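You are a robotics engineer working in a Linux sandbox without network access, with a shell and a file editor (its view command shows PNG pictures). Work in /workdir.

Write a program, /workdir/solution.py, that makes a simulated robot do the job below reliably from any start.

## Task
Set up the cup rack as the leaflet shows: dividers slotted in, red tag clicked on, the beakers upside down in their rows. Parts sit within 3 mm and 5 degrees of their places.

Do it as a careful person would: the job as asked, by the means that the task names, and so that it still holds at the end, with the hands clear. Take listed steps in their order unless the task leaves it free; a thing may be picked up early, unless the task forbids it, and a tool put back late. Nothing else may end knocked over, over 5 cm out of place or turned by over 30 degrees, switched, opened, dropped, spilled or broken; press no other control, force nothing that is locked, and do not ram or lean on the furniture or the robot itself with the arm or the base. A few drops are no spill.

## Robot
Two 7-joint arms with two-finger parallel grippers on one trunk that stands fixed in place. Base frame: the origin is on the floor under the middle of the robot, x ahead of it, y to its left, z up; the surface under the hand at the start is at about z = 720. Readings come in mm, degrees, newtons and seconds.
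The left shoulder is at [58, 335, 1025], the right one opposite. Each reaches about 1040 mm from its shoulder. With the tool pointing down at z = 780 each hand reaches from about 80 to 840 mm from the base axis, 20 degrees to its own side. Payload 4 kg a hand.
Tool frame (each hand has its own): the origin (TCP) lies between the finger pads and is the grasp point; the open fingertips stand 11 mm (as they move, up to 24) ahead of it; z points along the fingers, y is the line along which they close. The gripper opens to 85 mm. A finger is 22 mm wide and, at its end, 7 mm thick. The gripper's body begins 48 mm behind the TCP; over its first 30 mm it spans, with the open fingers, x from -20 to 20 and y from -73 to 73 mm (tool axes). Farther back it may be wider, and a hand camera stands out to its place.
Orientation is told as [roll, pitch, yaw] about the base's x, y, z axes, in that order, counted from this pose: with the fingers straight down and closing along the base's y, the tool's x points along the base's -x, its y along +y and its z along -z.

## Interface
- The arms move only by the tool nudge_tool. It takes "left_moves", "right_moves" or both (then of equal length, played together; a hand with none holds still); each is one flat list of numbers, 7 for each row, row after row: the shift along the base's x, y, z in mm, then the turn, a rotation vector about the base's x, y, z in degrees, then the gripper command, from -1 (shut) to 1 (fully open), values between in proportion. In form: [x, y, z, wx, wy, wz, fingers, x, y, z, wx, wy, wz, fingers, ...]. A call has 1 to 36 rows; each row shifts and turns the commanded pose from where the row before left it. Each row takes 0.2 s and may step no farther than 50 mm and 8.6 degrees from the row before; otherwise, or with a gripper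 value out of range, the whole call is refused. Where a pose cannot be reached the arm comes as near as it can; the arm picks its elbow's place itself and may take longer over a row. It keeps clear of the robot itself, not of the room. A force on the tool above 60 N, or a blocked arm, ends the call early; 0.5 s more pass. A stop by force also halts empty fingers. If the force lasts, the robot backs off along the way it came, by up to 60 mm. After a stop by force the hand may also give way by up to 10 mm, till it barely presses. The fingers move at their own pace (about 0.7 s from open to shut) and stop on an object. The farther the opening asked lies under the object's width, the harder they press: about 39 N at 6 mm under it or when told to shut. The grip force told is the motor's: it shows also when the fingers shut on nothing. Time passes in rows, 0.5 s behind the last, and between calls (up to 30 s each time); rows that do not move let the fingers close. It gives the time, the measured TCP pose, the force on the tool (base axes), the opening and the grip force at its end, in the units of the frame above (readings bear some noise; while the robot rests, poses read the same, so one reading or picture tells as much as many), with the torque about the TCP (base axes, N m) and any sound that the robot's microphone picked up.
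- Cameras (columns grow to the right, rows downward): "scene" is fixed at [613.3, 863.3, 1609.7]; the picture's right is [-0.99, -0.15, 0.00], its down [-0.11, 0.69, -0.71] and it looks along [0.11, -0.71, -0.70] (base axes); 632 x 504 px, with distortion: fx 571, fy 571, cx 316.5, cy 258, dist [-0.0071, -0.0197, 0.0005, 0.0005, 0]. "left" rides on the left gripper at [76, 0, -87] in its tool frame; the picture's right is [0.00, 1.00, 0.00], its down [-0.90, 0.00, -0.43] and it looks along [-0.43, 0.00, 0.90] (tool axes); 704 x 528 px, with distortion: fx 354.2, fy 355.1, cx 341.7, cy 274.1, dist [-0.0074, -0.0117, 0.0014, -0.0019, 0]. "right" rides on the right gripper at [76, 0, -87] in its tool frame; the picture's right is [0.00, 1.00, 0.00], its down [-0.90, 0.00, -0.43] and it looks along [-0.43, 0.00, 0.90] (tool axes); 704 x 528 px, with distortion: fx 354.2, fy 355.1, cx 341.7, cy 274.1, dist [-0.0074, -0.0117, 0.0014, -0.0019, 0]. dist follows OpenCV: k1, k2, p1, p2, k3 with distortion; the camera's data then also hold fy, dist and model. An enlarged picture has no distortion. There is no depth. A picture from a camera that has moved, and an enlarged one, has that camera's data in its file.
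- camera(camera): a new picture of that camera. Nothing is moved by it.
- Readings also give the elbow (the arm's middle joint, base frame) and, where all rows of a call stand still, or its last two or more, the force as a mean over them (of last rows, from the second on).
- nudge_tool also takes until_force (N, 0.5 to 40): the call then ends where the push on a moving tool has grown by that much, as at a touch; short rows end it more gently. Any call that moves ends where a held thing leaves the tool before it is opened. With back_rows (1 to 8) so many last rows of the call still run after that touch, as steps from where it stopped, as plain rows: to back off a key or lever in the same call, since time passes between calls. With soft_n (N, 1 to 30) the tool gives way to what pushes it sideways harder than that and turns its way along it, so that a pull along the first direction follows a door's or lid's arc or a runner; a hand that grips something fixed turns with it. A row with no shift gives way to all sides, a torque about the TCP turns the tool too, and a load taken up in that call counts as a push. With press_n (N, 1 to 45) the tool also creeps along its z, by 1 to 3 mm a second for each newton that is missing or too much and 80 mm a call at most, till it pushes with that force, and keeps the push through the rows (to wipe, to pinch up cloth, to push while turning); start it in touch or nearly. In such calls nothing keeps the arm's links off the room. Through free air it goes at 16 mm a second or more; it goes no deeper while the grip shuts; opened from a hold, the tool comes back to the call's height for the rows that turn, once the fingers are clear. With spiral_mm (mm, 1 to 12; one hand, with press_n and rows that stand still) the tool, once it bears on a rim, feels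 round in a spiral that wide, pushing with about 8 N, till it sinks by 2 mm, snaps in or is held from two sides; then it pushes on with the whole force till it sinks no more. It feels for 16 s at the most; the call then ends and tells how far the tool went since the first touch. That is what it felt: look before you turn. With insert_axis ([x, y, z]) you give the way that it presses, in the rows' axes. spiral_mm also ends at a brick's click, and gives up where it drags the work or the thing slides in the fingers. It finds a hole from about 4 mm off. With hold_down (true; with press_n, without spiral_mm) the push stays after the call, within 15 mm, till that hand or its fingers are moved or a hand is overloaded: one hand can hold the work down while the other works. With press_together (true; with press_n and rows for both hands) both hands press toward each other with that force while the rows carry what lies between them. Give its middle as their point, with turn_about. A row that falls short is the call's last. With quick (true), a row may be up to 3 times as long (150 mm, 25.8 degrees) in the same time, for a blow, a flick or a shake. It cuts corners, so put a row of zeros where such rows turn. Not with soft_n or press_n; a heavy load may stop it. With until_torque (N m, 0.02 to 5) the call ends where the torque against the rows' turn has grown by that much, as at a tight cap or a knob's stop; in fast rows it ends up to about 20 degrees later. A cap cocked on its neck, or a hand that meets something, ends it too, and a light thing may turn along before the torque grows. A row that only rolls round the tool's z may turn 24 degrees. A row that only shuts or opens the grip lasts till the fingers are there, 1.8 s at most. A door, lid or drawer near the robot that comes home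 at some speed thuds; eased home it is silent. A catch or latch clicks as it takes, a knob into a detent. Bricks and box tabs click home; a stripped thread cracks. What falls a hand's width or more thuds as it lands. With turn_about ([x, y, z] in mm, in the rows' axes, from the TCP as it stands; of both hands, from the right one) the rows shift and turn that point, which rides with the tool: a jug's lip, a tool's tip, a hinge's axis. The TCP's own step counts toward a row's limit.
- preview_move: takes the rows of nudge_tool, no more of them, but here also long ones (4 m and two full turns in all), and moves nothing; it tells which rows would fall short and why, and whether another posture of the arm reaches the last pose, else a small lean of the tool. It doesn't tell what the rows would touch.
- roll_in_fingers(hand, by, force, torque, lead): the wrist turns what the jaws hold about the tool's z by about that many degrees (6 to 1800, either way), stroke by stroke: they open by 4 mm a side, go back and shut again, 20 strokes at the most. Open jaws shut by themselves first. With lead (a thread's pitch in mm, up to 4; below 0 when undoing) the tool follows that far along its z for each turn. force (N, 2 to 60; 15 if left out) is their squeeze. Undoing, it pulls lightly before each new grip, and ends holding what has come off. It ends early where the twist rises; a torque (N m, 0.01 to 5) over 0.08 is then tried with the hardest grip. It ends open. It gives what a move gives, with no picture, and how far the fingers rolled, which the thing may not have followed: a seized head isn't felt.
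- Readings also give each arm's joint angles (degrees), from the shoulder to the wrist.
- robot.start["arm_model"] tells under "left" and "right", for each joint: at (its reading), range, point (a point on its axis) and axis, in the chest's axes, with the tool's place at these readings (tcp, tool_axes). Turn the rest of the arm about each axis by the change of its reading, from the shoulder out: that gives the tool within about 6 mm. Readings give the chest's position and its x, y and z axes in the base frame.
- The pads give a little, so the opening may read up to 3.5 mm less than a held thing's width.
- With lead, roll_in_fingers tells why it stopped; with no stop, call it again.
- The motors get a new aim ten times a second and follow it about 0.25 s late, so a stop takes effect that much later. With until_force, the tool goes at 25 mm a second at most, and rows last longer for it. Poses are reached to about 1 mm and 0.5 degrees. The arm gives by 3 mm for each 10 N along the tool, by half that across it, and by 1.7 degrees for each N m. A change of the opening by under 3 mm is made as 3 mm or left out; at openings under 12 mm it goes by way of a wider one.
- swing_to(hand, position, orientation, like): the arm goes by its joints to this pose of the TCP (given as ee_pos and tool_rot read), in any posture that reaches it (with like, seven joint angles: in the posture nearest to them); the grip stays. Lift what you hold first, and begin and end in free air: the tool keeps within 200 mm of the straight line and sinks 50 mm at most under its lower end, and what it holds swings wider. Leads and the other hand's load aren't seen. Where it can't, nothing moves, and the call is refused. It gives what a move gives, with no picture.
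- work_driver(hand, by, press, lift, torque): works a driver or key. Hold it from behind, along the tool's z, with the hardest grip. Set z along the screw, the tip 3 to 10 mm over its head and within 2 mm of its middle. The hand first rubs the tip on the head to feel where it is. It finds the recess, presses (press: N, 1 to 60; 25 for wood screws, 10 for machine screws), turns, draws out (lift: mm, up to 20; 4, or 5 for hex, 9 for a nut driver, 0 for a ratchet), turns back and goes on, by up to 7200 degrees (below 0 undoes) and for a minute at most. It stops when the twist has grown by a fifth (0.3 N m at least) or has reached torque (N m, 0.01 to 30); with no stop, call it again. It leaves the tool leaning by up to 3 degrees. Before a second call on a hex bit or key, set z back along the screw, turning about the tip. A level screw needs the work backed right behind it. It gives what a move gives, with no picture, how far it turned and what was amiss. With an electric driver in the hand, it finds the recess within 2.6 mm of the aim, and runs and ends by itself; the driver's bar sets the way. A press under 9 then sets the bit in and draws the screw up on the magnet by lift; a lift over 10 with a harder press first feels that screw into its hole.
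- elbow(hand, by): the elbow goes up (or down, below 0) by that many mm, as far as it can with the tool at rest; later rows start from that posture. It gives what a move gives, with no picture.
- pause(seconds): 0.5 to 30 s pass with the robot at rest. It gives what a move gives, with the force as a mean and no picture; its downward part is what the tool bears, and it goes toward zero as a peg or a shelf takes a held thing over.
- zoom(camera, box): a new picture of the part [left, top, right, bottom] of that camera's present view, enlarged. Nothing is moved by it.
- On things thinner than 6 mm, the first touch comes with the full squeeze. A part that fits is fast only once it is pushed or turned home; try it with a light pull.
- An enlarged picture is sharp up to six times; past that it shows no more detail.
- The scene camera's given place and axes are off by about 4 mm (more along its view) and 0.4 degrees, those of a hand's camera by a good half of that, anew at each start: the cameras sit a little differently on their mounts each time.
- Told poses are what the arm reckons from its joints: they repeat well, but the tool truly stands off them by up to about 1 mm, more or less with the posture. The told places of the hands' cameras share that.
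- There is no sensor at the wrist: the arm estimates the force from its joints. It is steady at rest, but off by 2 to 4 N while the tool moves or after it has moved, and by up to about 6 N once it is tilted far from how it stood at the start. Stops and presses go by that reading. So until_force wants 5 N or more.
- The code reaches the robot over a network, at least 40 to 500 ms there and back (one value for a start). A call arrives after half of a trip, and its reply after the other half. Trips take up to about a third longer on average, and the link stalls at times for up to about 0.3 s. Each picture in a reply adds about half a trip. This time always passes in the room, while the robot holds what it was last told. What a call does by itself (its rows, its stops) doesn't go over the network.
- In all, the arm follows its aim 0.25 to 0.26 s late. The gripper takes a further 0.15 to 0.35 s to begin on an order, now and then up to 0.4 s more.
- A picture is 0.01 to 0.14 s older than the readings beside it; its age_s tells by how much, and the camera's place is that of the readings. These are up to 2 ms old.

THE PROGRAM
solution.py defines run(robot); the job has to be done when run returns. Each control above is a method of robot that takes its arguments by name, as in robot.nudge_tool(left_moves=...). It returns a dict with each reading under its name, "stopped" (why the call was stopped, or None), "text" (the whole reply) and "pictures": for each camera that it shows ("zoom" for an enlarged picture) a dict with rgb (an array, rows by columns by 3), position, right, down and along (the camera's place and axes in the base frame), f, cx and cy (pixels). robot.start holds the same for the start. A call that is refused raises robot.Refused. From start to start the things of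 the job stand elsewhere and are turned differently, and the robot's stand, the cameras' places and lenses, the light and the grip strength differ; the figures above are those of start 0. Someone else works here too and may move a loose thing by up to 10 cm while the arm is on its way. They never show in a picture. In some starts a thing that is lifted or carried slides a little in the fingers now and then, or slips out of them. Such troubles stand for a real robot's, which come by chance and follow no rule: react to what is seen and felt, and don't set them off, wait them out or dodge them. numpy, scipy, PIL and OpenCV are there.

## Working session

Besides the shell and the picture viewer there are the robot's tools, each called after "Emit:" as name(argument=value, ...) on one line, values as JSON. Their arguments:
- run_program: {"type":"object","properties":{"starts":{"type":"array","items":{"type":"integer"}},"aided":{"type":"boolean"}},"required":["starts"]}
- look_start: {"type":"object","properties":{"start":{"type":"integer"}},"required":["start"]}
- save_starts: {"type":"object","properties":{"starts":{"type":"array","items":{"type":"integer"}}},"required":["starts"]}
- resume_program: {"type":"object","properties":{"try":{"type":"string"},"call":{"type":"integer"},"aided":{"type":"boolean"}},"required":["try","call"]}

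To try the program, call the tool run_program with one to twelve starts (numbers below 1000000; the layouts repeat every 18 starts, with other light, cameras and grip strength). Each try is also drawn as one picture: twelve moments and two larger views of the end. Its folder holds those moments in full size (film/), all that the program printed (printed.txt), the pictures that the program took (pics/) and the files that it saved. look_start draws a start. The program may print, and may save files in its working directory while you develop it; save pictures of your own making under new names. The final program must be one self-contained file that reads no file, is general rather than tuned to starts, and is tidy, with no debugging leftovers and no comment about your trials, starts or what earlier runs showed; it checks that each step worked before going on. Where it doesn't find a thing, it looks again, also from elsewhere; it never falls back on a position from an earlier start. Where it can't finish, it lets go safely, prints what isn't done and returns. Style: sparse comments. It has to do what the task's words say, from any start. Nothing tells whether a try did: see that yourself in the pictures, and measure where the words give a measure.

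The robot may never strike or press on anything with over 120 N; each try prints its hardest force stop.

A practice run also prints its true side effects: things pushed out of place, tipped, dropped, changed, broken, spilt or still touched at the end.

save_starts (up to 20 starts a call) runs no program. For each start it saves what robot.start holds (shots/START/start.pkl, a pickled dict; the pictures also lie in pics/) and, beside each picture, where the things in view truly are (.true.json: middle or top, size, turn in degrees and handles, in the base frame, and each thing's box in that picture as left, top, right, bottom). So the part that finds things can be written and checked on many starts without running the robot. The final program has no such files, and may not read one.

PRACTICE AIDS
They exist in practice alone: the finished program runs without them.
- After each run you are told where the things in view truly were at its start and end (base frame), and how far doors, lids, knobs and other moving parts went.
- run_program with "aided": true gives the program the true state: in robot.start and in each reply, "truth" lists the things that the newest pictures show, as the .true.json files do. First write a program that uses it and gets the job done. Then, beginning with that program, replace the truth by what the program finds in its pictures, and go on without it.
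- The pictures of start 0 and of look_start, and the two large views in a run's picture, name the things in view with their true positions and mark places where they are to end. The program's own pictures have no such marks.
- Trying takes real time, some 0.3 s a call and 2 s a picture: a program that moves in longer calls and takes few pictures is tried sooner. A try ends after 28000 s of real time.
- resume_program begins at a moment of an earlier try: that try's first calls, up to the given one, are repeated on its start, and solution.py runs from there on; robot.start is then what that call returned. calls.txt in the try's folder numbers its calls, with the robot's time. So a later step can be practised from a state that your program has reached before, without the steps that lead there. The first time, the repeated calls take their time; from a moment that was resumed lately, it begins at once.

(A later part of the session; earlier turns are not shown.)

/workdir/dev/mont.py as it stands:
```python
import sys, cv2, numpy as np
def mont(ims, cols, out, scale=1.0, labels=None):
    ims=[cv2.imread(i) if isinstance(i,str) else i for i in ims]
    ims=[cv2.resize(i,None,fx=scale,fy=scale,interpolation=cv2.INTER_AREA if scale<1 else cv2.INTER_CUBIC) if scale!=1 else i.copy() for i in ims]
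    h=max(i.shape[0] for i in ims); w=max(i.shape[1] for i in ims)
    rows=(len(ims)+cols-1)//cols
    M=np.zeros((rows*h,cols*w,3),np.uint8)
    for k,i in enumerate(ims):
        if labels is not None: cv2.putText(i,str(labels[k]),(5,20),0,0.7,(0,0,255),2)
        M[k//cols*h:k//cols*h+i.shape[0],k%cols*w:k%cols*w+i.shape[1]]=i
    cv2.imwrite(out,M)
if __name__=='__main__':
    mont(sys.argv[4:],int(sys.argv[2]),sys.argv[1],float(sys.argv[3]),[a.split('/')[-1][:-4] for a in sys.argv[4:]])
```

```bash
cd /workdir && cat dev/src/i_job.py; echo ------; cat dev/x_all.py; echo -----; cat dev/x_drop.py; echo ----; cat dev/x_dbg.py; echo ----; cat dev/build.py
```

```text
# ---------------------------------------------------------------- handling parts

# Expected errors along and about a part's own axes: as it is held, and as it sits in the rack.
HELD = {**dict.fromkeys(DIVIDERS, (6, 0.7, 6, 0.2, 5, 0.3)), **dict.fromkeys(ROWS, (4, 4, 2, 0, 0, 0)), "tag": (1, 3, 3, 8, 0.5, 0.5)}
SEATED = {**dict.fromkeys(DIVIDERS, (0.2, 0.5, 4, 0.5, 2, 0.2)), **dict.fromkeys(ROWS, (4, 4, 0.5, 0, 0, 0)), "tag": (2, 2, 3, 2, 2, 2)}
DOWN = [0.0, 0.0, -1.0]


@dataclass(eq=False)
class Load:
    """A part in the fingers; unless it was a stray, with its former pose and the tool's poses from there."""
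    arm: Arm
    part: Part
    hold: Hold
    origin: np.ndarray = None
    path: list = None

    @property
    def held(self):
        return self.arm.width > self.arm.opening + 1.5

    @property
    def pose(self):
        return self.arm.pose @ inverse(self.hold.pose)


class Hands(Survey):
    """Takes, carries and lets go of parts."""

    def __init__(self, robot):
        super().__init__(robot)
        self.load, self.rng = None, np.random.default_rng(0)

    def grip(self, arm, part, hold):
        """Goes the last bit to the part and closes on it."""
        grasp = part.pose @ hold.pose @ frame(1.2 * part.stray * Z)
        self.reach(arm, [grasp], SLOW, until_force=8)
        self.move(arm, [grasp], opening=hold.squeeze)
        if not -min(6, 0.6 * hold.width) < arm.width - hold.width < min(2.5 + 3 * part.stray, 0.75 * hold.width):
            raise Trouble("the fingers did not close on it")
        self.load = Load(arm, part, replace(hold, pose=inverse(part.pose) @ arm.pose, width=arm.width))
        arm.hanging = overhang(part, hold)

    def take(self, ways):
        """Picks a part up and brings it over its goal; gives that goal, or None if no way is open."""
        way = ways and self.approach(ways, ways[0].about[2].opening)
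        if not way:
            return None
        world, arm, (part, goal, hold) = self.world, way.arm, way.about
        freedom = (4, 4, 2, 0, 0, 0) if part.kind in ROWS and not part.stray else STANDING
        pose, share = fit_part([self.view(arm)], part, freedom, (6, 4, 2), world.solids(part)[1:], level=True)
        log("take", part.kind, arm.side, f"cost {way.cost:.1f}", show(part.pose), "->", show(pose), f"share {share:.2f}", "hold", show(hold.pose), hold.width)  #DBG
        if share > 0.55:
            part.pose = pose
        elif not part.stray:
            world.loose.remove(part)
            raise Trouble("it is no longer where it was")
        grasp = part.pose @ hold.pose
        world.tried.append(grasp)
        self.reach(arm, [backed(grasp, 30)], opening=hold.opening)
        self.grip(arm, part, hold)
        rise = 0 if almost_there(part, goal) else headroom(world, part, hold, way.poses[2:5])
        path = [raised(pose, rise) for pose in way.poses[2:5]]
        path[0] = frame((grasp - way.poses[1])[:3, 3] * [1, 1, 0]) @ path[0]
        world.loose.remove(part)
        self.hints[part.kind] = [part.place]
        if not part.stray:
            self.load.origin, self.load.path = part.pose, path
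            if part.kind in DIVIDERS and not self.in_rack(part.place):
                world.clips += clip_solids(part.pose)
        log("  gripped at", self.clock)  #DBG
        self.reach(arm, [raised(grasp, min(50 if part.stray else 15, path[0][2, 3] - grasp[2, 3]))], SLOW, until_force=25)
        world.tried.pop()
        self.reach(arm, path, LADEN)
        return goal

    def take_anyhow(self, part, goals):
        """Takes a part with whatever hold there is; where there is none, draws it into the open."""
        choices = list(any_holds(part, self.world.solids(part), self.world.parts(part)))
        goal = self.take(transfers(self.world, self.arms, part, goals, choices))
        if goal is not None:
            return goal
        way = self.approach(drags(self.world, self.arms, part), 0)
        if way is None:
            raise Trouble("no arm can get at it")
        arm, (_, touch, end) = way.arm, way.poses
        log("drag", show(touch), (end - touch)[:3, 3])  #DBG
        self.reach(arm, [raised(touch, 15)])
        self.move(arm, [raised(touch, -5)], SLOW, until_force=5)
        self.move(arm, [frame((end - touch)[:3, 3]) @ arm.aim], SLOW, press_n=7, insert_axis=DOWN)
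        self.reach(arm, [raised(arm.aim, 40)], LADEN)
        self.hints[part.kind] = [part.place + (end - touch)[:3, 3]]
        raise Trouble("it had to be drawn into the open first")

    def hand_over(self, goals):
        """Passes the load to the other hand, unless it turns out to be upside down."""
        load, part = self.load, self.load.part
        giver, taker = load.arm, self.other(load.arm)
        self.rest(taker)
        pose, hold, lookout = meeting(self.world, giver, taker, part, load.hold, goals, self.rng)
        log("hand over", show(pose), show(hold.pose))  #DBG
        for arm, tool in ((giver, pose @ load.hold.pose), (taker, lookout)):
            way = plan(self.world, [Way(arm, [tool])], self.arms, firm=True, swings=False)
            if way is None:
                raise Trouble("the hands can't meet")
            self.enter(way, FULL_OPENING if arm is taker else None)
        try:
            views = [self.view(giver), self.view(taker)]
            part.pose, share = fit_from_afar(lambda at: fit_part(views, replace(part, pose=at), part.freedom(5), (8, 5, 3), slack=2),
                                             load.pose, part.freedom(12), 0.8)
            log("  in the air", show(inverse(load.pose) @ part.pose), share)  #DBG
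            if share < 0.35:
                raise Trouble("it is not in the fingers as it should be")
            load.hold.pose = inverse(part.pose) @ giver.pose
            if part.kind in DIVIDERS and upside_down(views, part, []):
                load.hold.pose = FLIP @ load.hold.pose
                return
            part.pose, _ = fit_part(views[1:], part, (2, 2, 2, 0, 0, 0), (4, 3))
            self.reach(taker, [part.pose @ hold.pose @ frame(-55 * Z)], LADEN, hold.opening + 12, until_force=8)
            self.grip(taker, part, hold)
        finally:
            idle = self.other(self.load.arm)
            idle.hanging = 0.0
            self.move(idle, [idle.aim], opening=min(max(idle.width + 20, 30), FULL_OPENING))
            self.reach(idle, [idle.aim @ frame(-60 * Z)], (10, 2))
            self.move(idle, [idle.aim @ frame(-60 * Z)])
            self.rest(idle)

    def carry(self, goals):
        """Brings the load over one of the goals, from hand to hand as far as need be; gives that goal."""
        self.load.part.stray = True
        self.load.arm.hanging = overhang(self.load.part, self.load.hold)
        for _ in range(5):
            try:
                self.hand_over(goals)
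            except Trouble as trouble:
                log("  hand over failed:", trouble)  #DBG
                if not self.load.held:
                    raise trouble
            arm, part, hold = self.load.arm, self.load.part, self.load.hold
            cost_at = hold_costs(self.world, part)
            ways = [Way(arm, [raised(aloft(arm, part, goal, hold), 25), goal @ hold.pose], cost_at(arm, goal, hold), goal) for goal in goals]
            way = self.approach([way for way in ways if way.cost < np.inf])
            if way:
                return way.about
        raise Trouble("no arm can bring it there")

    def lower(self, target, by, force):
        """Lowers the held part towards a height over its target; gives the height at which it ends."""
        arm = self.load.arm
        self.move(arm, [raised(arm.aim, target[2, 3] + by - arm.aim[2, 3])], SLOW, until_force=force)
        if not self.load.held:
            raise Trouble("it left the fingers")
        return arm.pose[2, 3] - target[2, 3]

    def feel_in(self, target):
        """Feels for the slot under the part; gives the height at which it ends, infinite if it slid off to the side."""
        arm = self.load.arm
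        self.move(arm, [arm.aim], press_n=12, spiral_mm=3, insert_axis=DOWN)
        miss = arm.pose[:3, 3] - target[:3, 3]
        return miss[2] if np.linalg.norm(miss[:2]) < 5 else np.inf

    def release(self):
        arm, opening = self.load.arm, self.load.hold.opening
        push = arm.pose[2, 3] - arm.aim[2, 3]
        if push > 3:
            self.move(arm, [raised(arm.aim, push - 1.5)], SLOW)
        self.move(arm, [arm.aim], opening=opening)
        self.load, arm.hanging = None, 0.0
        self.reach(arm, [backed(arm.aim, 30)], (10, 2))
        self.reach(arm, [clear_of(arm, raised(arm.aim, 10), 0)])

    def set_down(self, goal):
        """Lets the held part go on the table or a tray."""
        arm, kind = self.load.arm, self.load.part.kind
        target = goal @ self.load.hold.pose
        self.reach(arm, [raised(target, arm.aim[2, 3] - target[2, 3]), raised(target, 25)], LADEN, until_force=10)
        if self.lower(target, -2, 7) > 8 and kind in DIVIDERS:
            self.feel_in(target)
        self.hints[kind] = [goal[:3, 3]]
        self.release()

    def put_back(self):
        """Returns the load the way it came; a stray, or what can't be returned, is set down where it is."""
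        load, arm = self.load, self.load.arm
        path, load.path = load.path, None
        self.hints[load.part.kind] = [load.pose[:3, 3] * [1, 1, 0] + (TABLE + 15) * Z]
        if load.held and path:
            passed = np.argmin([np.dot(apart(arm.aim, pose), (1, 3)) for pose in path])
            self.reach(arm, [raised(arm.aim, max(0, path[passed][2, 3] - arm.aim[2, 3])), *path[passed::-1]], LADEN)
            return self.set_down(load.origin)
        if load.held:
            self.move(arm, [raised(arm.aim, TABLE - load.part.outskirts(load.pose)[:, 2].min())], SLOW, until_force=6)
        self.release()

    def clear_hands(self):
        """Puts back what is still held, and lifts the open hands."""
        if self.load:
            self.put_back()
        for arm in self.arms:
            arm.hanging = 0.0
            if lifted(arm.aim)[2, 3] > arm.aim[2, 3] + 1:
                self.move(arm, [arm.aim], opening=min(max(arm.opening, arm.width + 10), FULL_OPENING))
                self.reach(arm, [backed(arm.aim, 20), clear_of(arm, backed(arm.aim, 25), 0)], LADEN)


# ---------------------------------------------------------------- the job

class Job(Hands):
    def refit_rack(self, view, screens=()):
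        """The rack as this view shows it; its mesh and rim may mislead a single fit."""
        world = self.world
        screens = world.parts() + list(screens)
        for shifts in ((-5, 0, 5), range(-15, 16, 5)):
            fits = [fit_rack(view, world.rack @ frame(shift), screens) for shift in grid(shifts, shifts, [0])]
            pose, share = max(fits, key=lambda f: f[1] - 0.005 * apart(f[0], world.rack)[0])
            if share > 0.65:
                break
        log("  rack", show(pose), f"share {share:.2f}")  #DBG
        return pose if share > 0.5 else None

    def side_view(self, arm, points, across):
        """Brings the other hand's camera to where it sees the points, roughly along `across`."""
        other, target = self.other(arm), points.mean(0)
        screens = arm.solids() + self.world.solids()

        def drawback(eye):
            sight = unit(target - eye)
            return 10 * hidden(eye, points, screens, 2).mean() + 6 * (1 - abs(sight @ across)) + np.linalg.norm(target - eye) / 200

        ways = []
        for azimuth, slant, distance in itertools.product(range(0, 360, 15), (30, 45, 58, 70), (260, 350, 450, 600)):
            eye = target - distance * tool_pose(target, azimuth, slant)[:3, 2]
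            poses = [aimed(eye, target, azimuth + turn) for turn in (-22, 0, 22)]
            poses = [p for p in poses if in_reach(other, [p]) and lifted(p)[2, 3] == p[2, 3]]
            ways += [Way(other, [p], cost) for cost in ([drawback(eye)] if poses else []) for p in poses]
        way = plan(self.world, ways, self.arms, firm=True, spare=np.vstack([arm.now, arm.now - 60 * Z]), swings=False)
        pixel = other.lens.project(local(other.pose, target))
        aiming = (abs(pixel / other.lens.size - [0.5, 0.35]) < 0.3).all()
        log("  side view", way and (way.poses[0][:3, 3], round(way.cost, 1)), "now", aiming, round(drawback(apply(other.pose, CAMERA)), 1))  #DBG
        if way and not (aiming and drawback(apply(other.pose, CAMERA)) < way.cost):
            self.enter(way, FULL_OPENING)

    def rack_views(self, arm, part):
        """Views of a part near the rack, which is measured anew: the hand's own, and for flat parts the other's."""
        world, views = self.world, [self.view(arm)]
        rack = self.refit_rack(views[0], [part.solid()])
        if rack is None:
            raise Trouble("the rack is no longer where it was")
        world.rack = rack
        if part.kind not in ROWS:
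            points = part.outskirts()
            view = self.view(self.other(arm), np.vstack([points + 25 * Z, points - 50 * Z]))
            seen = self.refit_rack(view, [part.solid()]) if view.shows(points).mean() > 0.25 else None
            if seen is not None:
                view.shift(rack @ inverse(seen))
                views.append(view)
        return views

    def sight_held(self):
        """Measures how the part sits in the fingers; tells whether it is the right way up."""
        load, arm, part = self.load, self.load.arm, self.load.part
        part.pose, freedom = load.pose, np.array(HELD[part.kind])
        if part.kind not in ROWS:
            self.side_view(arm, part.outskirts(), arm.pose[:3, 1])
        views = self.rack_views(arm, part)
        pose, share = fit_from_afar(lambda at: fit_part(views, replace(part, pose=at), freedom, (8, 5, 3, 1.5)), part.pose, 2 * freedom, 0.65)
        if part.kind not in ROWS and len(views) == 1:
            # One view tells little about the distance.
            sight = unit(part.place - views[0].eye)
            pose = frame((part.place - pose[:3, 3]) @ sight * sight) @ pose
        log("  held", show(inverse(part.pose) @ pose), f"share {share:.2f} views {len(views)}")  #DBG
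        if share < 0.45 or not load.held:
            raise Trouble("it is not in the fingers as it should be")
        part.pose, load.hold.pose = pose, inverse(pose) @ arm.pose
        if part.kind in DIVIDERS and upside_down(views, part, arm.solids()):
            load.hold.pose, load.path = FLIP @ load.hold.pose, None
            return False
        return True

    def press_home(self):
        """Pushes the tag harder and harder, giving way to the side, till it is heard to snap."""
        arm = self.load.arm
        start, idle = arm.aim, arm.force
        for _ in range(10):
            push = arm.force - idle
            reply = self.move(arm, [frame((*0.15 * push[:2], -3)) @ arm.aim], (1.5, 2))
            snapped = any(word in heard(reply) for word in ("snap", "click"))
            if snapped or reply["stopped"] or arm.force[2] - idle[2] > 50:
                break
        self.move(arm, [placed_at(start, arm.pose[:3, 3])], SLOW)
        return snapped

    def insert(self, goal):
        """Lowers the held part into its seat; tells whether it went home."""
        arm, kind = self.load.arm, self.load.part.kind
        target = goal @ self.load.hold.pose
        height = arm.aim[2, 3] - target[2, 3]
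        over = raised(target, min(height, 25 if kind == "tag" else 52))
        self.reach(arm, [raised(target, height), over], LADEN)
        if kind in ROWS:
            if height > 10 and self.lower(target, 6, 8) > 9:
                return False
            self.settle(arm, target)
            return self.lower(target, -3, 7) < 6
        self.settle(arm, over)
        height = self.lower(target, -2, 8)
        for _ in range(2):
            height = self.feel_in(target) if 8 < height < np.inf else height
        log("  height", height)  #DBG
        return height <= 8 and (self.press_home() if kind == "tag" else self.lower(target, -8, 18) < 7)

    def goals(self, seat):
        return [self.world.rack @ seat.pose @ turn for turn in alike(seat.kind)]

    def ways_to(self, seat, parts):
        goals = [(0.0, goal) for goal in self.goals(seat)]
        return [way for part in parts for way in transfers(self.world, self.arms, part, goals, holds(seat.kind))]

    def effort(self, seat, tag):
        way = None if tag.stray else plan(self.world, self.ways_to(seat, [tag]), self.arms)
        return way.cost if way else np.inf

    def ready_tag(self, seat):
        """Finds the tag, and lays it otherwise if it can't well be brought onto the tongue as it lies."""
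        world = self.world
        for tries_left in (3, 2, 1, 0):
            world.loose = [p for p in world.loose if p.kind != "tag"]
            tag = self.find("tag")
            if tag is None:
                raise Trouble("it was not found")
            effort = self.effort(seat, tag)
            log("effort", effort)  #DBG
            if effort < 10 or not tries_left:
                return
            world.loose.remove(tag)
            spots = [np.array([x, y, TABLE + 6]) for x, y, _ in apply(world.rack, grid((-90, -20, 25), [-150], [0]))]
            spots = [tag.place] * (not tag.stray) + [p for p in spots if clearance(p + 10 * Z, world.solids()[1:]) > 12]
            poses = [frame(spot, (heading(world.rack[:3, 0]) + turn) * Z) @ frame(turn=90 * X) for spot in spots for turn in range(0, 360, 30)]
            efforts = [self.effort(seat, Part("tag", pose)) for pose in poses]
            world.loose.append(tag)
            log("efforts", np.reshape(efforts, (-1, 12)))  #DBG
            goals = [(efforts[k], poses[k] @ turn) for k in np.argsort(efforts)[:10] if efforts[k] < effort - 2 for turn in alike("tag")]
            if not goals:
                return
            self.set_down(self.take_anyhow(tag, goals))

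    def fetch(self, seat):
        """Brings a part over the seat, one that is in the way first; gives the pose that it is to have there."""
        if seat.kind == "tag":
            self.ready_tag(seat)
        parts = self.loose([seat.kind])
        parts = [p for p in parts if p.stray or self.in_rack(p.place)][:1] or parts
        goal = self.take(self.ways_to(seat, parts))
        if goal is None and parts and seat.kind != "tag":
            parts[0].stray = True
            self.take_anyhow(parts[0], [(0.0, parts[0].pose)])
            goal = self.carry(self.goals(seat))
        if goal is None:
            raise Trouble("no arm can bring it there" if parts else "it was not found")
        return goal

    def fill(self, seat):
        world = self.world
        inside = inverse(world.rack) @ self.fetch(seat)
        for _ in range(3):
            arm, part, over = self.load.arm, self.load.part, self.load.arm.aim
            part.stray, arm.hanging = False, 2 * part.half[2]
            if not self.sight_held():
                inside = inverse(world.rack) @ self.carry(self.goals(seat))
            elif self.insert(world.rack @ inside):
                break
            else:
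                self.reach(arm, [raised(arm.aim, over[2, 3] - arm.aim[2, 3])], (10, 2))
        else:
            raise Trouble("it does not go in")
        self.release()
        part.pose = world.rack @ inside
        self.hints[seat.kind] = [part.place]
        views = self.rack_views(arm, part)
        part.pose = world.rack @ inside
        pose, share = fit_part(views, part, SEATED[seat.kind], (6, 4, 2), [] if seat.kind in ROWS else world.solids())
        shift, turn = apart(part.pose, pose)
        log("seated", seat.name, show(inverse(world.rack @ seat.pose) @ pose), f"share {share:.2f}")  #DBG
        if share < 0.5:
            raise Trouble("it is not to be seen in its place")
        if seat.kind in ROWS and shift > 1.9:
            part.pose = pose
            world.loose.append(part)
            return
        seat.filled = True

    def recover(self, seat):
        """Frees the hands and takes stock of the rack and of the parts that are due."""
        self.clear_hands()
        view = self.look_down(self.world.rack[:3, 3])
        rack = view and self.refit_rack(view)
        if rack is None:
            self.locate_rack(self.world.rack[:3, 3])
        else:
            self.world.rack = rack
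            self.note_tag(view)
        if seat.kind == "tag":
            return
        kinds = ROWS if seat.kind in ROWS else DIVIDERS
        self.world.loose = [p for p in self.world.loose if not self.in_rack(p.place)]
        if kinds == ROWS:
            self.note(self.world.rack[:3, 3] + 60 * Z, kinds)
        self.note(self.stores[kinds], kinds)
        for kind in sorted(kinds, key=lambda k: k != seat.kind):
            while self.missing([kind]) > 0 and self.find(kind):
                pass

    def complete(self, seat):
        troubled = False
        troubled = globals().pop("RECOVER", False)  #DBG
        for _ in range(10):
            try:
                if troubled:
                    self.recover(seat)
                self.fill(seat)
                troubled = False
            except Trouble as trouble:
                print(f"{seat.name}: {trouble}")
                log(f"TROUBLE {seat.name}: {trouble}")  #DBG
                checkpoint(self, "trouble")  #DBG
                troubled = True
            if seat.filled:
                return
        raise Trouble(f"the {seat.name} could not be put in")
------

def audit(job):
    """true errors, in aided runs"""
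    w = job.world
    view = job.look_down(w.rack[:3, 3] + 60 * Z)
    arm = min(job.arms, key=lambda a: np.linalg.norm(apply(a.pose, CAMERA) - view.eye))
    rack = job.refit_rack(view)
    truth = {}
    for x in (-70, 70):
        pts = apply(w.rack, grid((x - 50, x + 50), (-90, 90), [80]))
        px = view.project(pts)
        r = job.call("zoom", camera=arm.side, box=[int(v) for v in np.r_[np.maximum(px.min(0), 0), np.minimum(px.max(0), view.size - 1)]])
        t = r.get("truth") or []
        for k in (t.get("things", []) if isinstance(t, dict) else t): truth[tuple(k["centre"])] = k
    div = [np.array(c) for c, k in truth.items() if "divider" in k["name"]]
    if len(div) == 5:
        true = frame((*np.mean(div, 0)[:2], TABLE), heading(w.rack[:3, 0]) * Z)
        out = []
        for s in w.seats[6:]:
            p, share = fit_part([view], Part(s.kind, rack @ s.pose), SEATED[s.kind], (6, 4, 2))
            mine = local(rack @ s.pose, p[:3, 3])[:2]
            c = min((local(true @ s.pose, c) for c, k in truth.items() if "beaker" in k["name"]), key=np.linalg.norm)
            out.append(f"{np.linalg.norm(c):.1f}")
            log("audit", s.name, "true", c, "mine", mine)
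        log("TRUE", " ".join(out))

def run(robot):
    import traceback, sys
    try:
        job = begin(robot)
        for seat in job.world.seats:
            if not seat.filled:
                checkpoint(job)
                job.complete(seat)
                if globals().get("UNTIL") == seat.name: return
        audit(job)
        for arm in job.arms:
            job.rest(arm)
    except Exception:
        traceback.print_exc(file=sys.stdout)
-----

# artificial slips: DROPS maps a seat name to the share of the carry at which the part is let go
_reach, _fill = Hands.reach, Job.fill
def fill(self, seat):
    self.seat_name = seat.name
    return _fill(self, seat)
def reach(self, arm, poses, pace=FREE, opening=None, **options):
    name = getattr(self, 'seat_name', None)
    if self.load and self.load.path is poses and name in DROPS:
        share = DROPS.pop(name)
        if share is None: share = np.random.default_rng(int(abs(self.robot.start['left_ee_pos'][0]) * 10) + self.calls).uniform(0, 3)
        k = min(int(share), 2)
        stop = between(([arm.aim] + poses)[k], poses[k], share - k)
        _reach(self, arm, poses[:k] + [stop], pace)
        log('DROP', name, share, show(self.load.pose))
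        squeeze = arm.opening
        self.move(arm, [arm.aim], opening=arm.width + 12)
        self.move(arm, [arm.aim], opening=squeeze)
        raise Trouble('artificial drop')
    return _reach(self, arm, poses, pace, opening, **options)
Hands.reach, Job.fill = reach, fill
----

import pickle as _pk, copy as _cp
def _plain(o):
    if isinstance(o, (list, tuple)): return type(o)(map(_plain, o))
    if isinstance(o, dict): return {k: _plain(v) for k, v in o.items()}
    if isinstance(o, ConvexHull): return {'__hull': o.points}
    if type(o).__name__ in ('Part', 'Seat', 'Solid', 'World', 'Arm', 'View', 'Job'):
        return {'__c': type(o).__name__, 'd': {k: _plain(v) for k, v in o.__dict__.items() if k not in ('robot', 'rgb', 'layers')}}
    return o
def _rich(o):
    if isinstance(o, (list, tuple)): return type(o)(map(_rich, o))
    if isinstance(o, dict):
        if '__hull' in o: return ConvexHull(o['__hull'])
        if '__c' in o:
            x = object.__new__(globals()[o['__c']]); x.__dict__.update(_rich(o['d'])); return x
        return {k: _rich(v) for k, v in o.items()}
    return o
def checkpoint(job, name='state'):
    d = _plain(job); load = d['d']['load']
    d['d']['load'] = load and dict(arm=job.arms.index(load.arm), part=_plain(load.part), hold=load.hold.__dict__, origin=load.origin, path=load.path)
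    d['d']['troubled'] = name != 'state'
    _pk.dump(d, open(f'{name}_{job.calls:03d}.pkl', 'wb')); log(f'CHECKPOINT {job.calls}')
_fit, _fits = fit, [0]
def fit(sight, pose, freedom, reaches, level=False, slack=0.0):
    out, share = _fit(sight, pose, freedom, reaches, level, slack)
    if _fits[0]: return out, share
    for view, edges in sight(out):
        if getattr(view, 'n', None) is None or not len(edges.points): continue
        if not hasattr(view, 'im'): view.im = np.ascontiguousarray(view.rgb[..., ::-1]).astype(np.uint8)
        for u, v in view.project(apply(out, edges.points)):
            cv2.circle(view.im, (int(u * 16), int(v * 16)), 9, (0, 255, 255) if edges.layer != 'log' else (0, 0, 255), -1, cv2.LINE_AA, 4)
        cv2.imwrite(f'fit_{view.n:03d}.jpg', view.im, [cv2.IMWRITE_JPEG_QUALITY, 92])
    return out, share
_afar = fit_from_afar
def fit_from_afar(fit_from, pose, spread, enough):
    _fits[0] += 1
    out = _afar(fit_from, pose, spread, enough)
    _fits[0] -= 1
    fit_from(out[0])
    return out
def begin(robot):
    if globals().get('STATE'):
        import base64
        job = _rich(_pk.loads(base64.b64decode(STATE))); job.robot = robot
        for a in job.arms:
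            a.read(robot.start)
            if apart(a.aim, a.pose)[0] > 8: a.aim, a.opening = a.pose, a.width
        if job.load:
            l = job.load; job.load = Load(job.arms[l['arm']], l['part'], Hold(**l['hold']), l['origin'], l['path'])
        if getattr(job, 'troubled', False): globals()['RECOVER'] = True
        job.calls = 0
        return job
    job = Job(robot)
    job.take_stock()
    return job
_refit = Job.refit_rack
def refit_rack(self, view, screens=()):
    _fits[0] += 1
    pose = _refit(self, view, screens)
    _fits[0] -= 1
    if pose is not None: fit_rack(view, pose, [p.solid() for p in self.world.loose + self.world.seated()] + list(screens), reaches=(1,))
    return pose
Job.refit_rack = refit_rack
----
import glob,sys,re,base64
args=sys.argv[1:]
final='--final' in args
state=[a for a in args if a.endswith('.pkl')]
extra=[a for a in args if a.endswith('.py')]
s=''.join(open(f).read() for f in sorted(glob.glob('/workdir/dev/src/*.py'))+([] if final else ['/workdir/dev/x_dbg.py'])+extra)
if final: s=''.join(l for l in s.splitlines(True) if not l.rstrip().endswith('#DBG'))
if state: s+='\nSTATE = %r\n'%base64.b64encode(open(state[0],'rb').read())
for a in args:
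    if '=' in a: s+='\n'+a+'\n'
compile(s,'solution.py','exec')
open('/workdir/solution.py','w').write(s)
print(len(s.splitlines()),'lines')
```

```bash
cd /workdir && cat dev/ed.py dev/lib.py | head -80; grep -h "^audit" runs/02[2-4]_*/log.txt | python3 -c "
import sys,re,numpy as np
E=[];T=[]
for l in sys.stdin:
    v=[float(x) for x in re.findall(r'-?\d+\.\d*', l.split('true')[1])]
    if len(v)==5 and np.linalg.norm(v[:3])<10: E.append(np.array(v[:2])-v[3:]); T.append(v)
E=np.array(E);T=np.array(T);print(len(E),E.mean(0),E.std(0),np.percentile(np.linalg.norm(E,axis=1),[50,90,99,100]))
print('true',np.percentile(np.linalg.norm(T[:,:3],axis=1),[50,90,99,100]),'mine',np.percentile(np.linalg.norm(T[:,3:],axis=1),[50,90,99,100]))
"
```

```text
def sub(f,a,b,n=1):
    f='/workdir/dev/src/'+f
    s=open(f).read(); assert s.count(a)>=1,(f,a); open(f,'w').write(s.replace(a,b,n))
import glob,json,pickle,sys,os,time
for f in sorted(glob.glob('/workdir/dev/src/*.py')): exec(compile(open(f).read(),f,'exec'))
sys.path.insert(0,'/workdir/dev')
from mont import mont
from base import load
def yaw(P): return round(float(heading(P[:3,0])),2)
def draw(view,items,im=None,s=1):
    if im is None:
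        im=np.ascontiguousarray(view.rgb[...,::-1]).astype(np.uint8)
        if s!=1: im=cv2.resize(im,None,fx=s,fy=s,interpolation=cv2.INTER_CUBIC)
    for pts,c in items:
        for u,v in (view.project(pts)+0.5)*s-0.5:
            if abs(u)<5000 and abs(v)<5000: cv2.circle(im,(int(u*16),int(v*16)),10,c,-1,cv2.LINE_AA,4)
    return im
def part_pts(view,p):
    e=ring_edges(p.kind) if p.kind in ROWS else outline(view,p.kind,p.pose)
    return apply(p.pose,e.points)
def offline(path, joints=None):
    d=pickle.load(open(path,'rb'))
    class R:
        start=d['start']
        class Refused(Exception): pass
    b=(globals().get('Job') or Survey)(R)
    w=b.world
    w.rack,w.tray=d['rack'],d['tray']; w.loose=[Part(k,p) for k,p in d['loose']]; w.room=ConvexHull(d['room'])
    for a,q in zip(b.arms,joints or d['joints']): setq(a,q)
    return b
def setq(a,q):
    a.joints=np.array(q,float); a.pose=a.aim=a.chain(a.joints[None])[0][0]
def why(b,ways):
    for arm in b.arms:
        own=[w for w in ways if w.arm is arm and in_reach(arm,w.poses)]
        if not own: continue
        tried,tr,reached=led(arm,own)
        o=b.other(arm)
        c,near,beads=track_costs(b.world,arm,tr,o.beads(o.joints))
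        for k,w in enumerate(tried):
            print(arm.side,w.poses[0][:3,3].round(),k%2,'reach',reached[k],'cost %.1f'%c[k],'near %.0f'%near[k],'slack %.0f'%arm.slack(tr[k]).min(),'room %.0f'%(-b.world.outside(beads[k])+15-BEAD_RADII).min(),'trunk %.0f'%(TRUNK[0].distance(beads[k])-BEAD_RADII).min(),'step %.0f'%abs(np.diff(tr[k],axis=0)).max(),tr[k,-1].round())
exec(open('/workdir/dev/x_dbg.py').read().split('def checkpoint')[0])
def state(run,i=-1):
    return _rich(pickle.load(open(sorted(glob.glob(f'/workdir/runs/{run}/state_*.pkl'))[i],'rb')))
def desc(w):
    e=lambda p: Rotation.from_matrix(p[:3,:3]@np.diag([1.,-1,-1])).as_euler('ZYX',degrees=True)[:2].round()
    return w and f"{w.arm.side[0]} c{w.cost:.1f} {e(w.poses[1])}->{e(w.poses[-1])} at {w.poses[-1][:3,3].round()}{' SWING' if w.posture is not None else ''}"
log=print
import re
def joints_at(job,run,call):
    for l in open(f'/workdir/runs/{run}/log.txt'):
        if l.startswith('  #') and 'q [' in l:
            if int(l[3:].split()[0])>call: break
            setq(job.arms['right' in l[:30]],[float(x) for x in re.search(r'q \[(.*?)\]',l).group(1).split()])
def views_of(run, job=None):
    """views by call number"""
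    calls=[l.split() for l in open(f'/workdir/runs/{run}/calls.txt')]
    calls=[(int(c[0]),c[3]) for c in calls if len(c)>3 and c[3] in('zoom','camera')]
    pics=[p for p in sorted(glob.glob(f'/workdir/runs/{run}/pics/*.png')) if not os.path.basename(p).startswith('000')]
    calls=calls[-len(pics):]
    return {n:p for (n,_),p in zip(calls,pics)}
def try_study(job,kind,place,views,out=None):
    it=iter(views); job.close_look=lambda *a: next(it,None)
    p=job.study(kind,np.array(place,float)); print('  =>',p and (p.kind,show(p.pose),p.stray))
    if out and p:
        fs=[]
        for i,v in enumerate(views):
            cv2.imwrite(f'/tmp/s{i}.png',draw(v,[(apply(p.pose,outline(v,p.kind,p.pose).points),(0,255,255))])); fs.append(f'/tmp/s{i}.png')
        os.system(f'python3 /workdir/dev/mont.py {out} {min(len(fs),3)} 0.8 '+' '.join(fs))
    return p
def ckpt(run,name): return _rich(pickle.load(open(f'/workdir/runs/{run}/{name}.pkl','rb')))
def true_view(job,path):
    """a saved picture with the camera error and jaws of the arm that took it"""
    pic=load(path); v=View(pic); log_=open(os.path.dirname(path)+'/../calls.txt').read()
    best=None
    for arm in job.arms:
        lens=frame(arm.lens.eye); lens[:3,:3]=arm.lens.axes
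        cam=frame(v.eye); cam[:3,:3]=v.axes
        tool=cam@inverse(lens)
        if best is None or SIDE_OF.get(path)==arm.side: best=(arm,tool)
50 [-0.236  0.036] [0.46551477 0.50744852] [0.62036589 1.04733088 1.35771505 1.43178211]
true [0.96678454 1.77200451 3.99332264 5.12445119] mine [0.96097722 1.72697716 3.48433011 4.31740663]
```

```bash
cd /workdir && grep "^TRUE" runs/0*/log.txt | cut -c1-140; sed -n 80,120p dev/lib.py; cat dev/rep2.py; cat dev/cut.sh
```

```text
runs/019_start10/log.txt:TRUE 1.3 0.5 69.2 68.6 1.7 0.7 1.4 0.5 1.2 0.8 0.3 1.0
runs/019_start11/log.txt:TRUE 1.0 1.2 67.8 68.2 0.5 1.5 1.6 1.7 0.8 0.3 0.5 1.2
runs/019_start2/log.txt:TRUE 68.5 1.1 0.9 67.7 0.6 1.2 1.3 1.3 0.9 0.7 1.0 1.8
runs/019_start6/log.txt:TRUE 68.9 0.5 2.1 69.6 0.6 1.4 1.9 1.1 0.7 1.4 1.1 0.2
runs/019_start7/log.txt:TRUE 0.5 68.6 68.2 0.9 0.9 0.1 1.3 0.6 1.0 1.1 1.1 0.8
runs/020_start16/log.txt:TRUE 67.2 2.0 1.2 69.8 0.7 2.0 2.0 2.7 2.0 2.0 1.3 1.0
runs/020_start17/log.txt:TRUE 1.5 68.0 1.5 69.4 1.8 0.7 1.8 0.6 0.0 1.1 1.0 1.1
runs/020_start18/log.txt:TRUE 0.9 68.4 1.0 69.1 0.6 0.6 0.5 0.5 0.6 1.9 1.0 1.7
runs/020_start22/log.txt:TRUE 1.3 68.1 1.0 68.3 1.5 1.0 0.9 0.7 1.1 1.9 1.5 0.6
runs/020_start8/log.txt:TRUE 69.9 68.1 1.0 0.8 1.2 1.3 0.3 0.6 0.9 1.5 1.3 0.6
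runs/022_start20/log.txt:TRUE 67.8 0.7 0.9 67.8 1.4 1.8 1.1 1.4 1.0 0.5 0.1 1.1
runs/022_start27/log.txt:TRUE 1.0 0.8 68.9 70.1 0.9 1.5 1.5 1.1 0.9 1.5 1.2 1.4
runs/022_start31/log.txt:TRUE 64.1 5.1 1.0 69.8 2.9 1.0 1.8 1.5 0.4 0.9 1.7 0.7
runs/022_start32/log.txt:TRUE 68.9 0.2 1.9 67.1 0.9 0.4 1.7 0.3 0.6 1.0 0.5 0.6
runs/022_start33/log.txt:TRUE 68.6 1.8 0.7 68.4 0.4 0.3 1.3 1.6 0.9 1.5 1.0 0.9
runs/025_start2/log.txt:TRUE 66.9 2.1 2.2 69.1 2.0 0.9 0.6 1.5 1.9 0.3 1.3 1.1
runs/025_start3/log.txt:TRUE 68.5 0.7 67.5 1.7 2.1 0.6 1.5 1.2 1.9 2.4 1.2 1.3
runs/025_start4/log.txt:TRUE 68.6 68.0 1.3 1.4 1.0 2.2 1.4 1.0 2.3 1.3 2.2 2.4
SIDE_OF={}
def run_views(run,job,ns):
    V=views_of(run); side={}; last='left'
    for l in open(f'/workdir/runs/{run}/log.txt'):
        if l.startswith('  #'): side[int(l[3:].split()[0])+1]=l.split()[3]
    for n in ns: SIDE_OF[V[n]]=side.get(n,'left')
    return [true_view(job,V[n]) for n in ns]
import sys,glob,re
for d in sorted(sum([glob.glob(f'/workdir/runs/{a}*') for a in sys.argv[1:]],[])):
    L=open(d+'/log.txt').read().splitlines()
    print('==',d.split('/')[-1], [l for l in L if l.startswith('  #')][-1][:14])
    n=0; on=False
    rnd=lambda s: re.sub(r'(-?\d+)\.\d+',r'\1',s).replace(', ',',').replace(' ypr ','')
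    for l in L:
        if l.startswith('  #'): n=int(l[3:].split()[0])
        if l.startswith('DROP'): print(f'  #{n}',rnd(l.split(' ypr')[0])); on=True
        elif l.startswith('TROUBLE') and 'artificial' not in l: print(f'    #{n} !',l.split(': ',1)[1][:90].replace('hand did not arrive','')); on=True
        elif on and l.startswith('found'): print('     ',rnd(l.split(' mouth')[0]))
        elif on and l.startswith('drag'): print('      drag',rnd(l[l.rindex('['):]))
        elif on and l.startswith('hand over'): print('      hand over')
        elif on and l.startswith('seated'): print('      OK',l[7:].split(' [')[0]); on=False
    p=open(d+'/printed.txt').read()
    if 'Traceback' in p: print('   ',p.strip().splitlines()[-3:])
#!/bin/bash
# run from to
awk -v a=$2 -v b=$3 '/^  #/{n=substr($1,2)+0} n>=a&&n<=b' /workdir/runs/$1/log.txt | sed -E 's/np.float64//g; s/ off \[[^]]*\] [0-9.]*//; s/ q \[[^]]*\]//; s/([0-9]\.[0-9])[0-9]+/\1/g; s/ rows to//; s/ move//; s/\{.until_force.: ([0-9]+)\}/uf\1/; s/: the force on the tool changed.*//; s/ +/ /g; s/, /,/g; s/\[ /[/g' | cut -c1-${4:-170}
```

```bash
cd /workdir && for r in 022_start31 020_start16 025_start4; do echo == $r; grep -E "^(audit|seated|TROUBLE)" runs/$r/log.txt | sed -E 's/ ypr.*share/ share/' | cut -c1-110; done
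```

```text
== 022_start31
seated back long divider [-0.04, 0.54, 0.42] share 0.75
seated front long divider [-0.02, 0.55, -0.42] share 0.66
seated right short divider [0.04, -0.44, -0.69] share 0.80
seated middle short divider [-0.0, 0.55, -0.09] share 0.83
seated left short divider [-0.04, 0.51, 0.26] share 0.81
seated red tag [0.08, -0.54, 1.4] share 1.00
seated brown beaker 1 [-0.63, -1.79, 0.45] share 0.98
seated brown beaker 1 [1.39, -0.06, 0.96] share 1.00
seated brown beaker 2 [0.09, -0.46, -0.6] share 0.95
seated brown beaker 3 [-0.58, -0.31, 0.74] share 0.97
seated brown beaker 4 [0.12, -0.29, 0.22] share 0.98
seated green beaker 1 [-0.58, -1.58, 0.61] share 0.98
seated green beaker 2 [-0.13, -0.14, 0.64] share 0.99
seated green beaker 3 [-1.51, -0.85, 0.67] share 0.97
seated green beaker 4 [0.09, -1.3, 0.81] share 0.97
seated white beaker 1 [0.72, -0.0, 0.76] share 0.99
seated white beaker 2 [-0.11, -0.35, 0.45] share 1.00
seated white beaker 3 [-0.42, -1.65, 0.26] share 0.97
seated white beaker 4 [-0.76, -0.41, 0.3] share 1.00
audit brown beaker 1 true [64.1 -1.5  0. ] mine [1.2 0.5]
audit brown beaker 2 true [-4.9 -1.5  0. ] mine [-4.2 -1. ]
audit brown beaker 3 true [-0.8 -0.5  0. ] mine [ 0.1 -0.1]
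audit brown beaker 4 true [-69.8  -0.5   0. ] mine [0.7 0.4]
audit green beaker 1 true [-0.8 -2.7  0. ] mine [-0.3 -2.6]
audit green beaker 2 true [-0.7 -0.6  0. ] mine [ 0.2 -0.3]
audit green beaker 3 true [-1.7 -0.5  0. ] mine [-0.7 -0.9]
audit green beaker 4 true [ 0.3 -1.4  0. ] mine [ 1.2 -1.2]
audit white beaker 1 true [0.4 0.2 0. ] mine [ 0.6 -0.7]
audit white beaker 2 true [-0.6 -0.7  0. ] mine [ 0.2 -1. ]
audit white beaker 3 true [-0.6 -1.6  0. ] mine [-0.  -1.7]
audit white beaker 4 true [-0.6 -0.4  0. ] mine [ 0.3 -0.3]
== 020_start16
seated back long divider [0.15, -0.05, 0.29] share 0.72
seated front long divider [-0.18, 0.54, -0.08] share 0.71
seated right short divider [-0.0, -0.57, 0.05] share 0.76
seated middle short divider [-0.06, -0.62, 0.26] share 0.38
TROUBLE middle short divider: it is not to be seen in its place
seated middle short divider [0.07, -0.43, 0.25] share 0.80
seated left short divider [0.1, -0.84, 0.86] share 0.71
seated red tag [0.04, -0.39, 1.28] share 1.00
seated brown beaker 1 [-1.53, -2.08, 1.12] share 0.96
seated brown beaker 1 [0.41, -0.3, 0.78] share 0.94
seated brown beaker 2 [-0.6, -1.69, 0.78] share 0.95
seated brown beaker 2 [-0.42, -0.62, 0.82] share 0.95
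seated brown beaker 3 [-1.24, -2.44, 0.53] share 0.94
seated brown beaker 3 [-0.43, -0.58, 0.53] share 0.94
seated brown beaker 4 [-0.73, -0.77, 0.26] share 0.99
seated green beaker 1 [-1.41, -2.16, 0.69] share 0.97
seated green beaker 1 [0.45, -0.66, 0.67] share 0.98
seated green beaker 2 [-1.94, -1.65, 0.64] share 0.99
seated green beaker 2 [-0.54, -0.8, 0.64] share 0.99
seated green beaker 3 [-0.85, -1.0, 0.63] share 0.97
seated green beaker 4 [-1.45, -0.95, 0.72] share 0.95
TROUBLE white beaker 1: it is no longer where it was
seated white beaker 1 [0.15, -1.05, 0.43] share 0.97
seated white beaker 2 [0.05, -0.9, 0.5] share 0.95
seated white beaker 3 [0.34, -0.73, 0.24] share 0.94
seated white beaker 4 [-0.57, 0.28, 0.34] share 1.00
audit brown beaker 1 true [67.2 -0.8  0. ] mine [0.  0.2]
audit brown beaker 2 true [-1.8 -0.8  0. ] mine [-1.5 -0.3]
audit brown beaker 3 true [-0.8 -0.8  0. ] mine [-0.3 -0.3]
audit brown beaker 4 true [-69.8  -0.8   0. ] mine [-0.6 -0.7]
audit green beaker 1 true [ 0.1 -0.7  0. ] mine [-0.  -0.4]
audit green beaker 2 true [-0.9 -1.8  0. ] mine [-0.8 -1. ]
audit green beaker 3 true [-0.9 -1.8  0. ] mine [-0.6 -1.3]
audit green beaker 4 true [-1.9 -1.9  0. ] mine [-1.1 -1.2]
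audit white beaker 1 true [-1.  -1.7  0. ] mine [-0.4 -1.3]
audit white beaker 2 true [-1.  -1.8  0. ] mine [-0.3 -1.3]
audit white beaker 3 true [-1.  -0.8  0. ] mine [ 0.  -0.7]
audit white beaker 4 true [-1.   0.1  0. ] mine [-0.3  0.3]
== 025_start4
seated back long divider [0.2, 0.69, -0.1] share 0.72
TROUBLE front long divider: artificial drop
seated front long divider [-0.05, 0.25, 0.24] share 0.74
seated right short divider [0.01, -0.33, -0.93] share 0.98
seated middle short divider [0.11, -0.51, -0.06] share 0.86
seated left short divider [0.18, -1.15, 1.16] share 0.78
TROUBLE red tag: the fingers did not close on it
TROUBLE red tag: artificial drop
seated red tag [0.21, -0.28, 1.38] share 1.00
seated brown beaker 1 [-0.49, -2.2, 1.16] share 0.97
seated brown beaker 1 [0.61, 0.12, 1.02] share 1.00
TROUBLE brown beaker 2: artificial drop
seated brown beaker 2 [-1.04, -1.11, 0.82] share 0.95
seated brown beaker 3 [0.04, 0.21, 0.49] share 0.94
seated brown beaker 4 [0.11, -0.07, 0.46] share 0.95
seated green beaker 1 [1.28, 0.39, 1.0] share 0.95
seated green beaker 2 [-1.24, -0.1, 0.72] share 0.97
TROUBLE green beaker 3: artificial drop
seated green beaker 3 [-0.3, 0.6, 0.73] share 1.00
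seated green beaker 4 [0.34, 0.71, 0.69] share 1.00
seated white beaker 1 [-0.87, 0.67, 1.06] share 0.98
TROUBLE white beaker 2: artificial drop
seated white beaker 2 [0.24, 0.69, 0.58] share 0.90
seated white beaker 3 [-0.4, -1.24, 0.13] share 0.95
seated white beaker 4 [-1.6, -0.07, 0.13] share 1.00
audit brown beaker 1 true [  0.9 -68.6   0. ] mine [0.2 0.4]
audit brown beaker 2 true [68.  -0.9  0. ] mine [-1.6 -0.8]
audit brown beaker 3 true [-1.  -0.9  0. ] mine [-0.2  0.4]
audit brown beaker 4 true [-1. -1.  0.] mine [0.4 0.1]
audit green beaker 1 true [0.9 0.4 0. ] mine [1.1 0.2]
audit green beaker 2 true [-2.1 -0.7  0. ] mine [-1.3 -0.7]
audit green beaker 3 true [-1.1 -0.9  0. ] mine [0.1 0.1]
audit green beaker 4 true [-0.1 -1.   0. ] mine [0.9 0.3]
audit white beaker 1 true [-2.2 -0.6  0. ] mine [-1.5 -0.3]
audit white beaker 2 true [-1.2  0.3  0. ] mine [-0.4  0.3]
audit white beaker 3 true [-1.2 -1.9  0. ] mine [-0.5 -1.3]
audit white beaker 4 true [-2.2 -1.   0. ] mine [-1.2  0.1]
```

```bash
cd /workdir && n=$(grep -n "seated brown beaker 2" runs/022_start31/log.txt | cut -d: -f1); sed -n "$((n+1)),$((n+24))p" runs/022_start31/log.txt | sed -E 's/ q \[[^]]*\]//; s/([0-9]\.[0-9])[0-9]+/\1/g; s/ +/ /g' | cut -c1-200; grep -E "^  rack" runs/022_start31/log.txt | sed -n '22,60p' | cut -c1-90 | awk 'NR%2==0'
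```

```text
CHECKPOINT 204
 #205 403.3 move right 9 rows to [ 688.1 -322.8 846.9] off [-0.8 -1.1 1.2] 0.4 w 57.3 F [ 1.3 -1.8 -0.4] 
take brown right cost 2.4 [692.6, -322.7, 763.6] ypr [-0.0, 0.0, 0.0] -> [692.8, -323.0, 762.4] ypr [0.0, -0.0, 0.0] share 0.9 hold [-4.5, 0.0, 37.3] ypr [0.0, -12.0, 180.0] 47
 #207 405.0 move right 1 rows to [ 688.3 -323. 829.8] off [-0.4 -1.1 0.6] 0.2 w 57.3 F [ 1.2 -2.5 -0.9] 
 #208 407.0 move right 6 rows to [ 688.3 -323. 799.8] off [-0.3 -1.3 0.4] 0.2 w 57.3 F [ 1.4 -1.2 1.9] {'until_force': 8} 
 #209 409.2 move right 1 rows to [ 688.3 -323. 799.8] off [-0.2 -0.8 0.9] 0.1 w 46.1 F [ 0.4 -0.7 3.1] 
 gripped at 409.2
 #210 410.7 move right 3 rows to [ 688.3 -323. 814.8] off [-0.5 -1.3 0.2] 0.2 w 46.1 F [ 1. -2.1 -4.2] {'until_force': 25} 
 #211 414.8 move right 16 rows to [751.8 -33.6 890.3] off [-0.9 -0.7 0.1] 0.1 w 46.1 F [ 1.2 -3. -1.9] 
 rack [686.3, -3.2, 718.2] ypr [-88.4, -0.0, -0.1] share 0.9
 held [-0.3, -2.1, -0.2] ypr [0.0, 0.0, 0.0] share 0.9 views 1
 #213 419.2 move right 3 rows to [751.9 -36.9 853.7] off [-0.3 -1. 0.3] 0.1 w 46.1 F [ 1.3 -1.6 -0.6] 
 #214 422.1 move right 10 rows to [751.9 -36.9 807.7] off [-0.5 -1.2 0.2] 0.1 w 46.1 F [ 1.5 -1.6 -0.5] {'until_force': 8} 
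 #215 423.1 move right 1 rows to [752.3 -36. 807.7] off [-0.3 -1.2 -0.2] 0.1 w 46.1 F [ 1.3 -2.2 -0.6] 
 #216 424.4 move right 2 rows to [752.3 -36. 798.7] off [-0.1 -1.1 4.2] 0.1 w 46.1 F [-0.8 -2. 4.4] {'until_force': 7} 
 #217 425.4 move right 1 rows to [752.3 -36. 801.4] off [-0.1 -1.1 1.5] 0.1 w 46.1 F [ 0.4 -1.9 2.8] 
 #218 426.9 move right 1 rows to [752.3 -36. 801.4] off [-0.1 -0.8 0.1] 0.1 w 56.8 F [ 1.1 -1.5 0.1] 
 #219 428.3 move right 3 rows to [752.3 -36. 831.4] off [-0.5 -1. 1. ] 0.1 w 56.8 F [ 1.7 -1.4 -2.5] 
 #220 429.3 move right 1 rows to [752.3 -36. 847. ] off [-0.3 -1.7 -0.4] 0.2 w 56.8 F [ 1.1 -1.9 -0.9] 
 rack [686.7, -3.6, 717.4] ypr [-88.4, -0.0, 0.1] share 0.7
seated brown beaker 3 [-0.5, -0.3, 0.7] ypr [120.0, 0.0, 0.0] share 0.9
CHECKPOINT 221
 #222 433.5 move right 12 rows to [ 695.8 -396. 846.9] off [ 0. -0.5 1.1] 0.4 w 56.8 F [ 0.9 -2. 0.1] 
take brown right cost 2.3 [700.3, -395.9, 763.6] ypr [-0.0, 0.0, -0.0] -> [700.4, -396.4, 762.6] ypr [0.0, -0.0, -0.0] share 0.9 hold [-4.5, 0.0, 37.3] ypr [0.0, -12.0, 180.0] 47
  rack [686.53, -2.66, 720.08] ypr [-88.66, -0.02, -0.19] share 0.82
  rack [686.35, -3.33, 718.6] ypr [-88.52, -0.1, -0.24] share 0.80
  rack [685.94, 0.11, 719.43] ypr [-88.61, -0.09, 0.07] share 0.86
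  rack [686.87, 1.0, 720.63] ypr [-88.55, -0.36, 0.72] share 0.68
  rack [686.77, -3.61, 717.44] ypr [-88.49, -0.08, 0.16] share 0.78
  rack [687.55, -3.27, 718.55] ypr [-88.4, -0.08, 0.37] share 0.69
  rack [686.3, -3.46, 718.03] ypr [-88.39, 0.01, 0.34] share 0.87
  rack [686.41, -3.44, 717.9] ypr [-88.48, -0.11, -0.12] share 0.84
  rack [686.28, -3.61, 717.88] ypr [-88.52, -0.04, -0.14] share 0.81
  rack [686.36, -3.47, 717.45] ypr [-88.35, 0.08, -0.02] share 0.85
  rack [685.67, -3.61, 717.06] ypr [-88.46, -0.17, -0.07] share 0.81
  rack [686.76, -3.45, 717.93] ypr [-88.27, -0.15, 0.09] share 0.76
  rack [686.38, -3.38, 717.85] ypr [-88.45, -0.15, -0.09] share 0.83
  rack [686.13, -3.67, 717.22] ypr [-88.43, -0.09, -0.25] share 0.82
```

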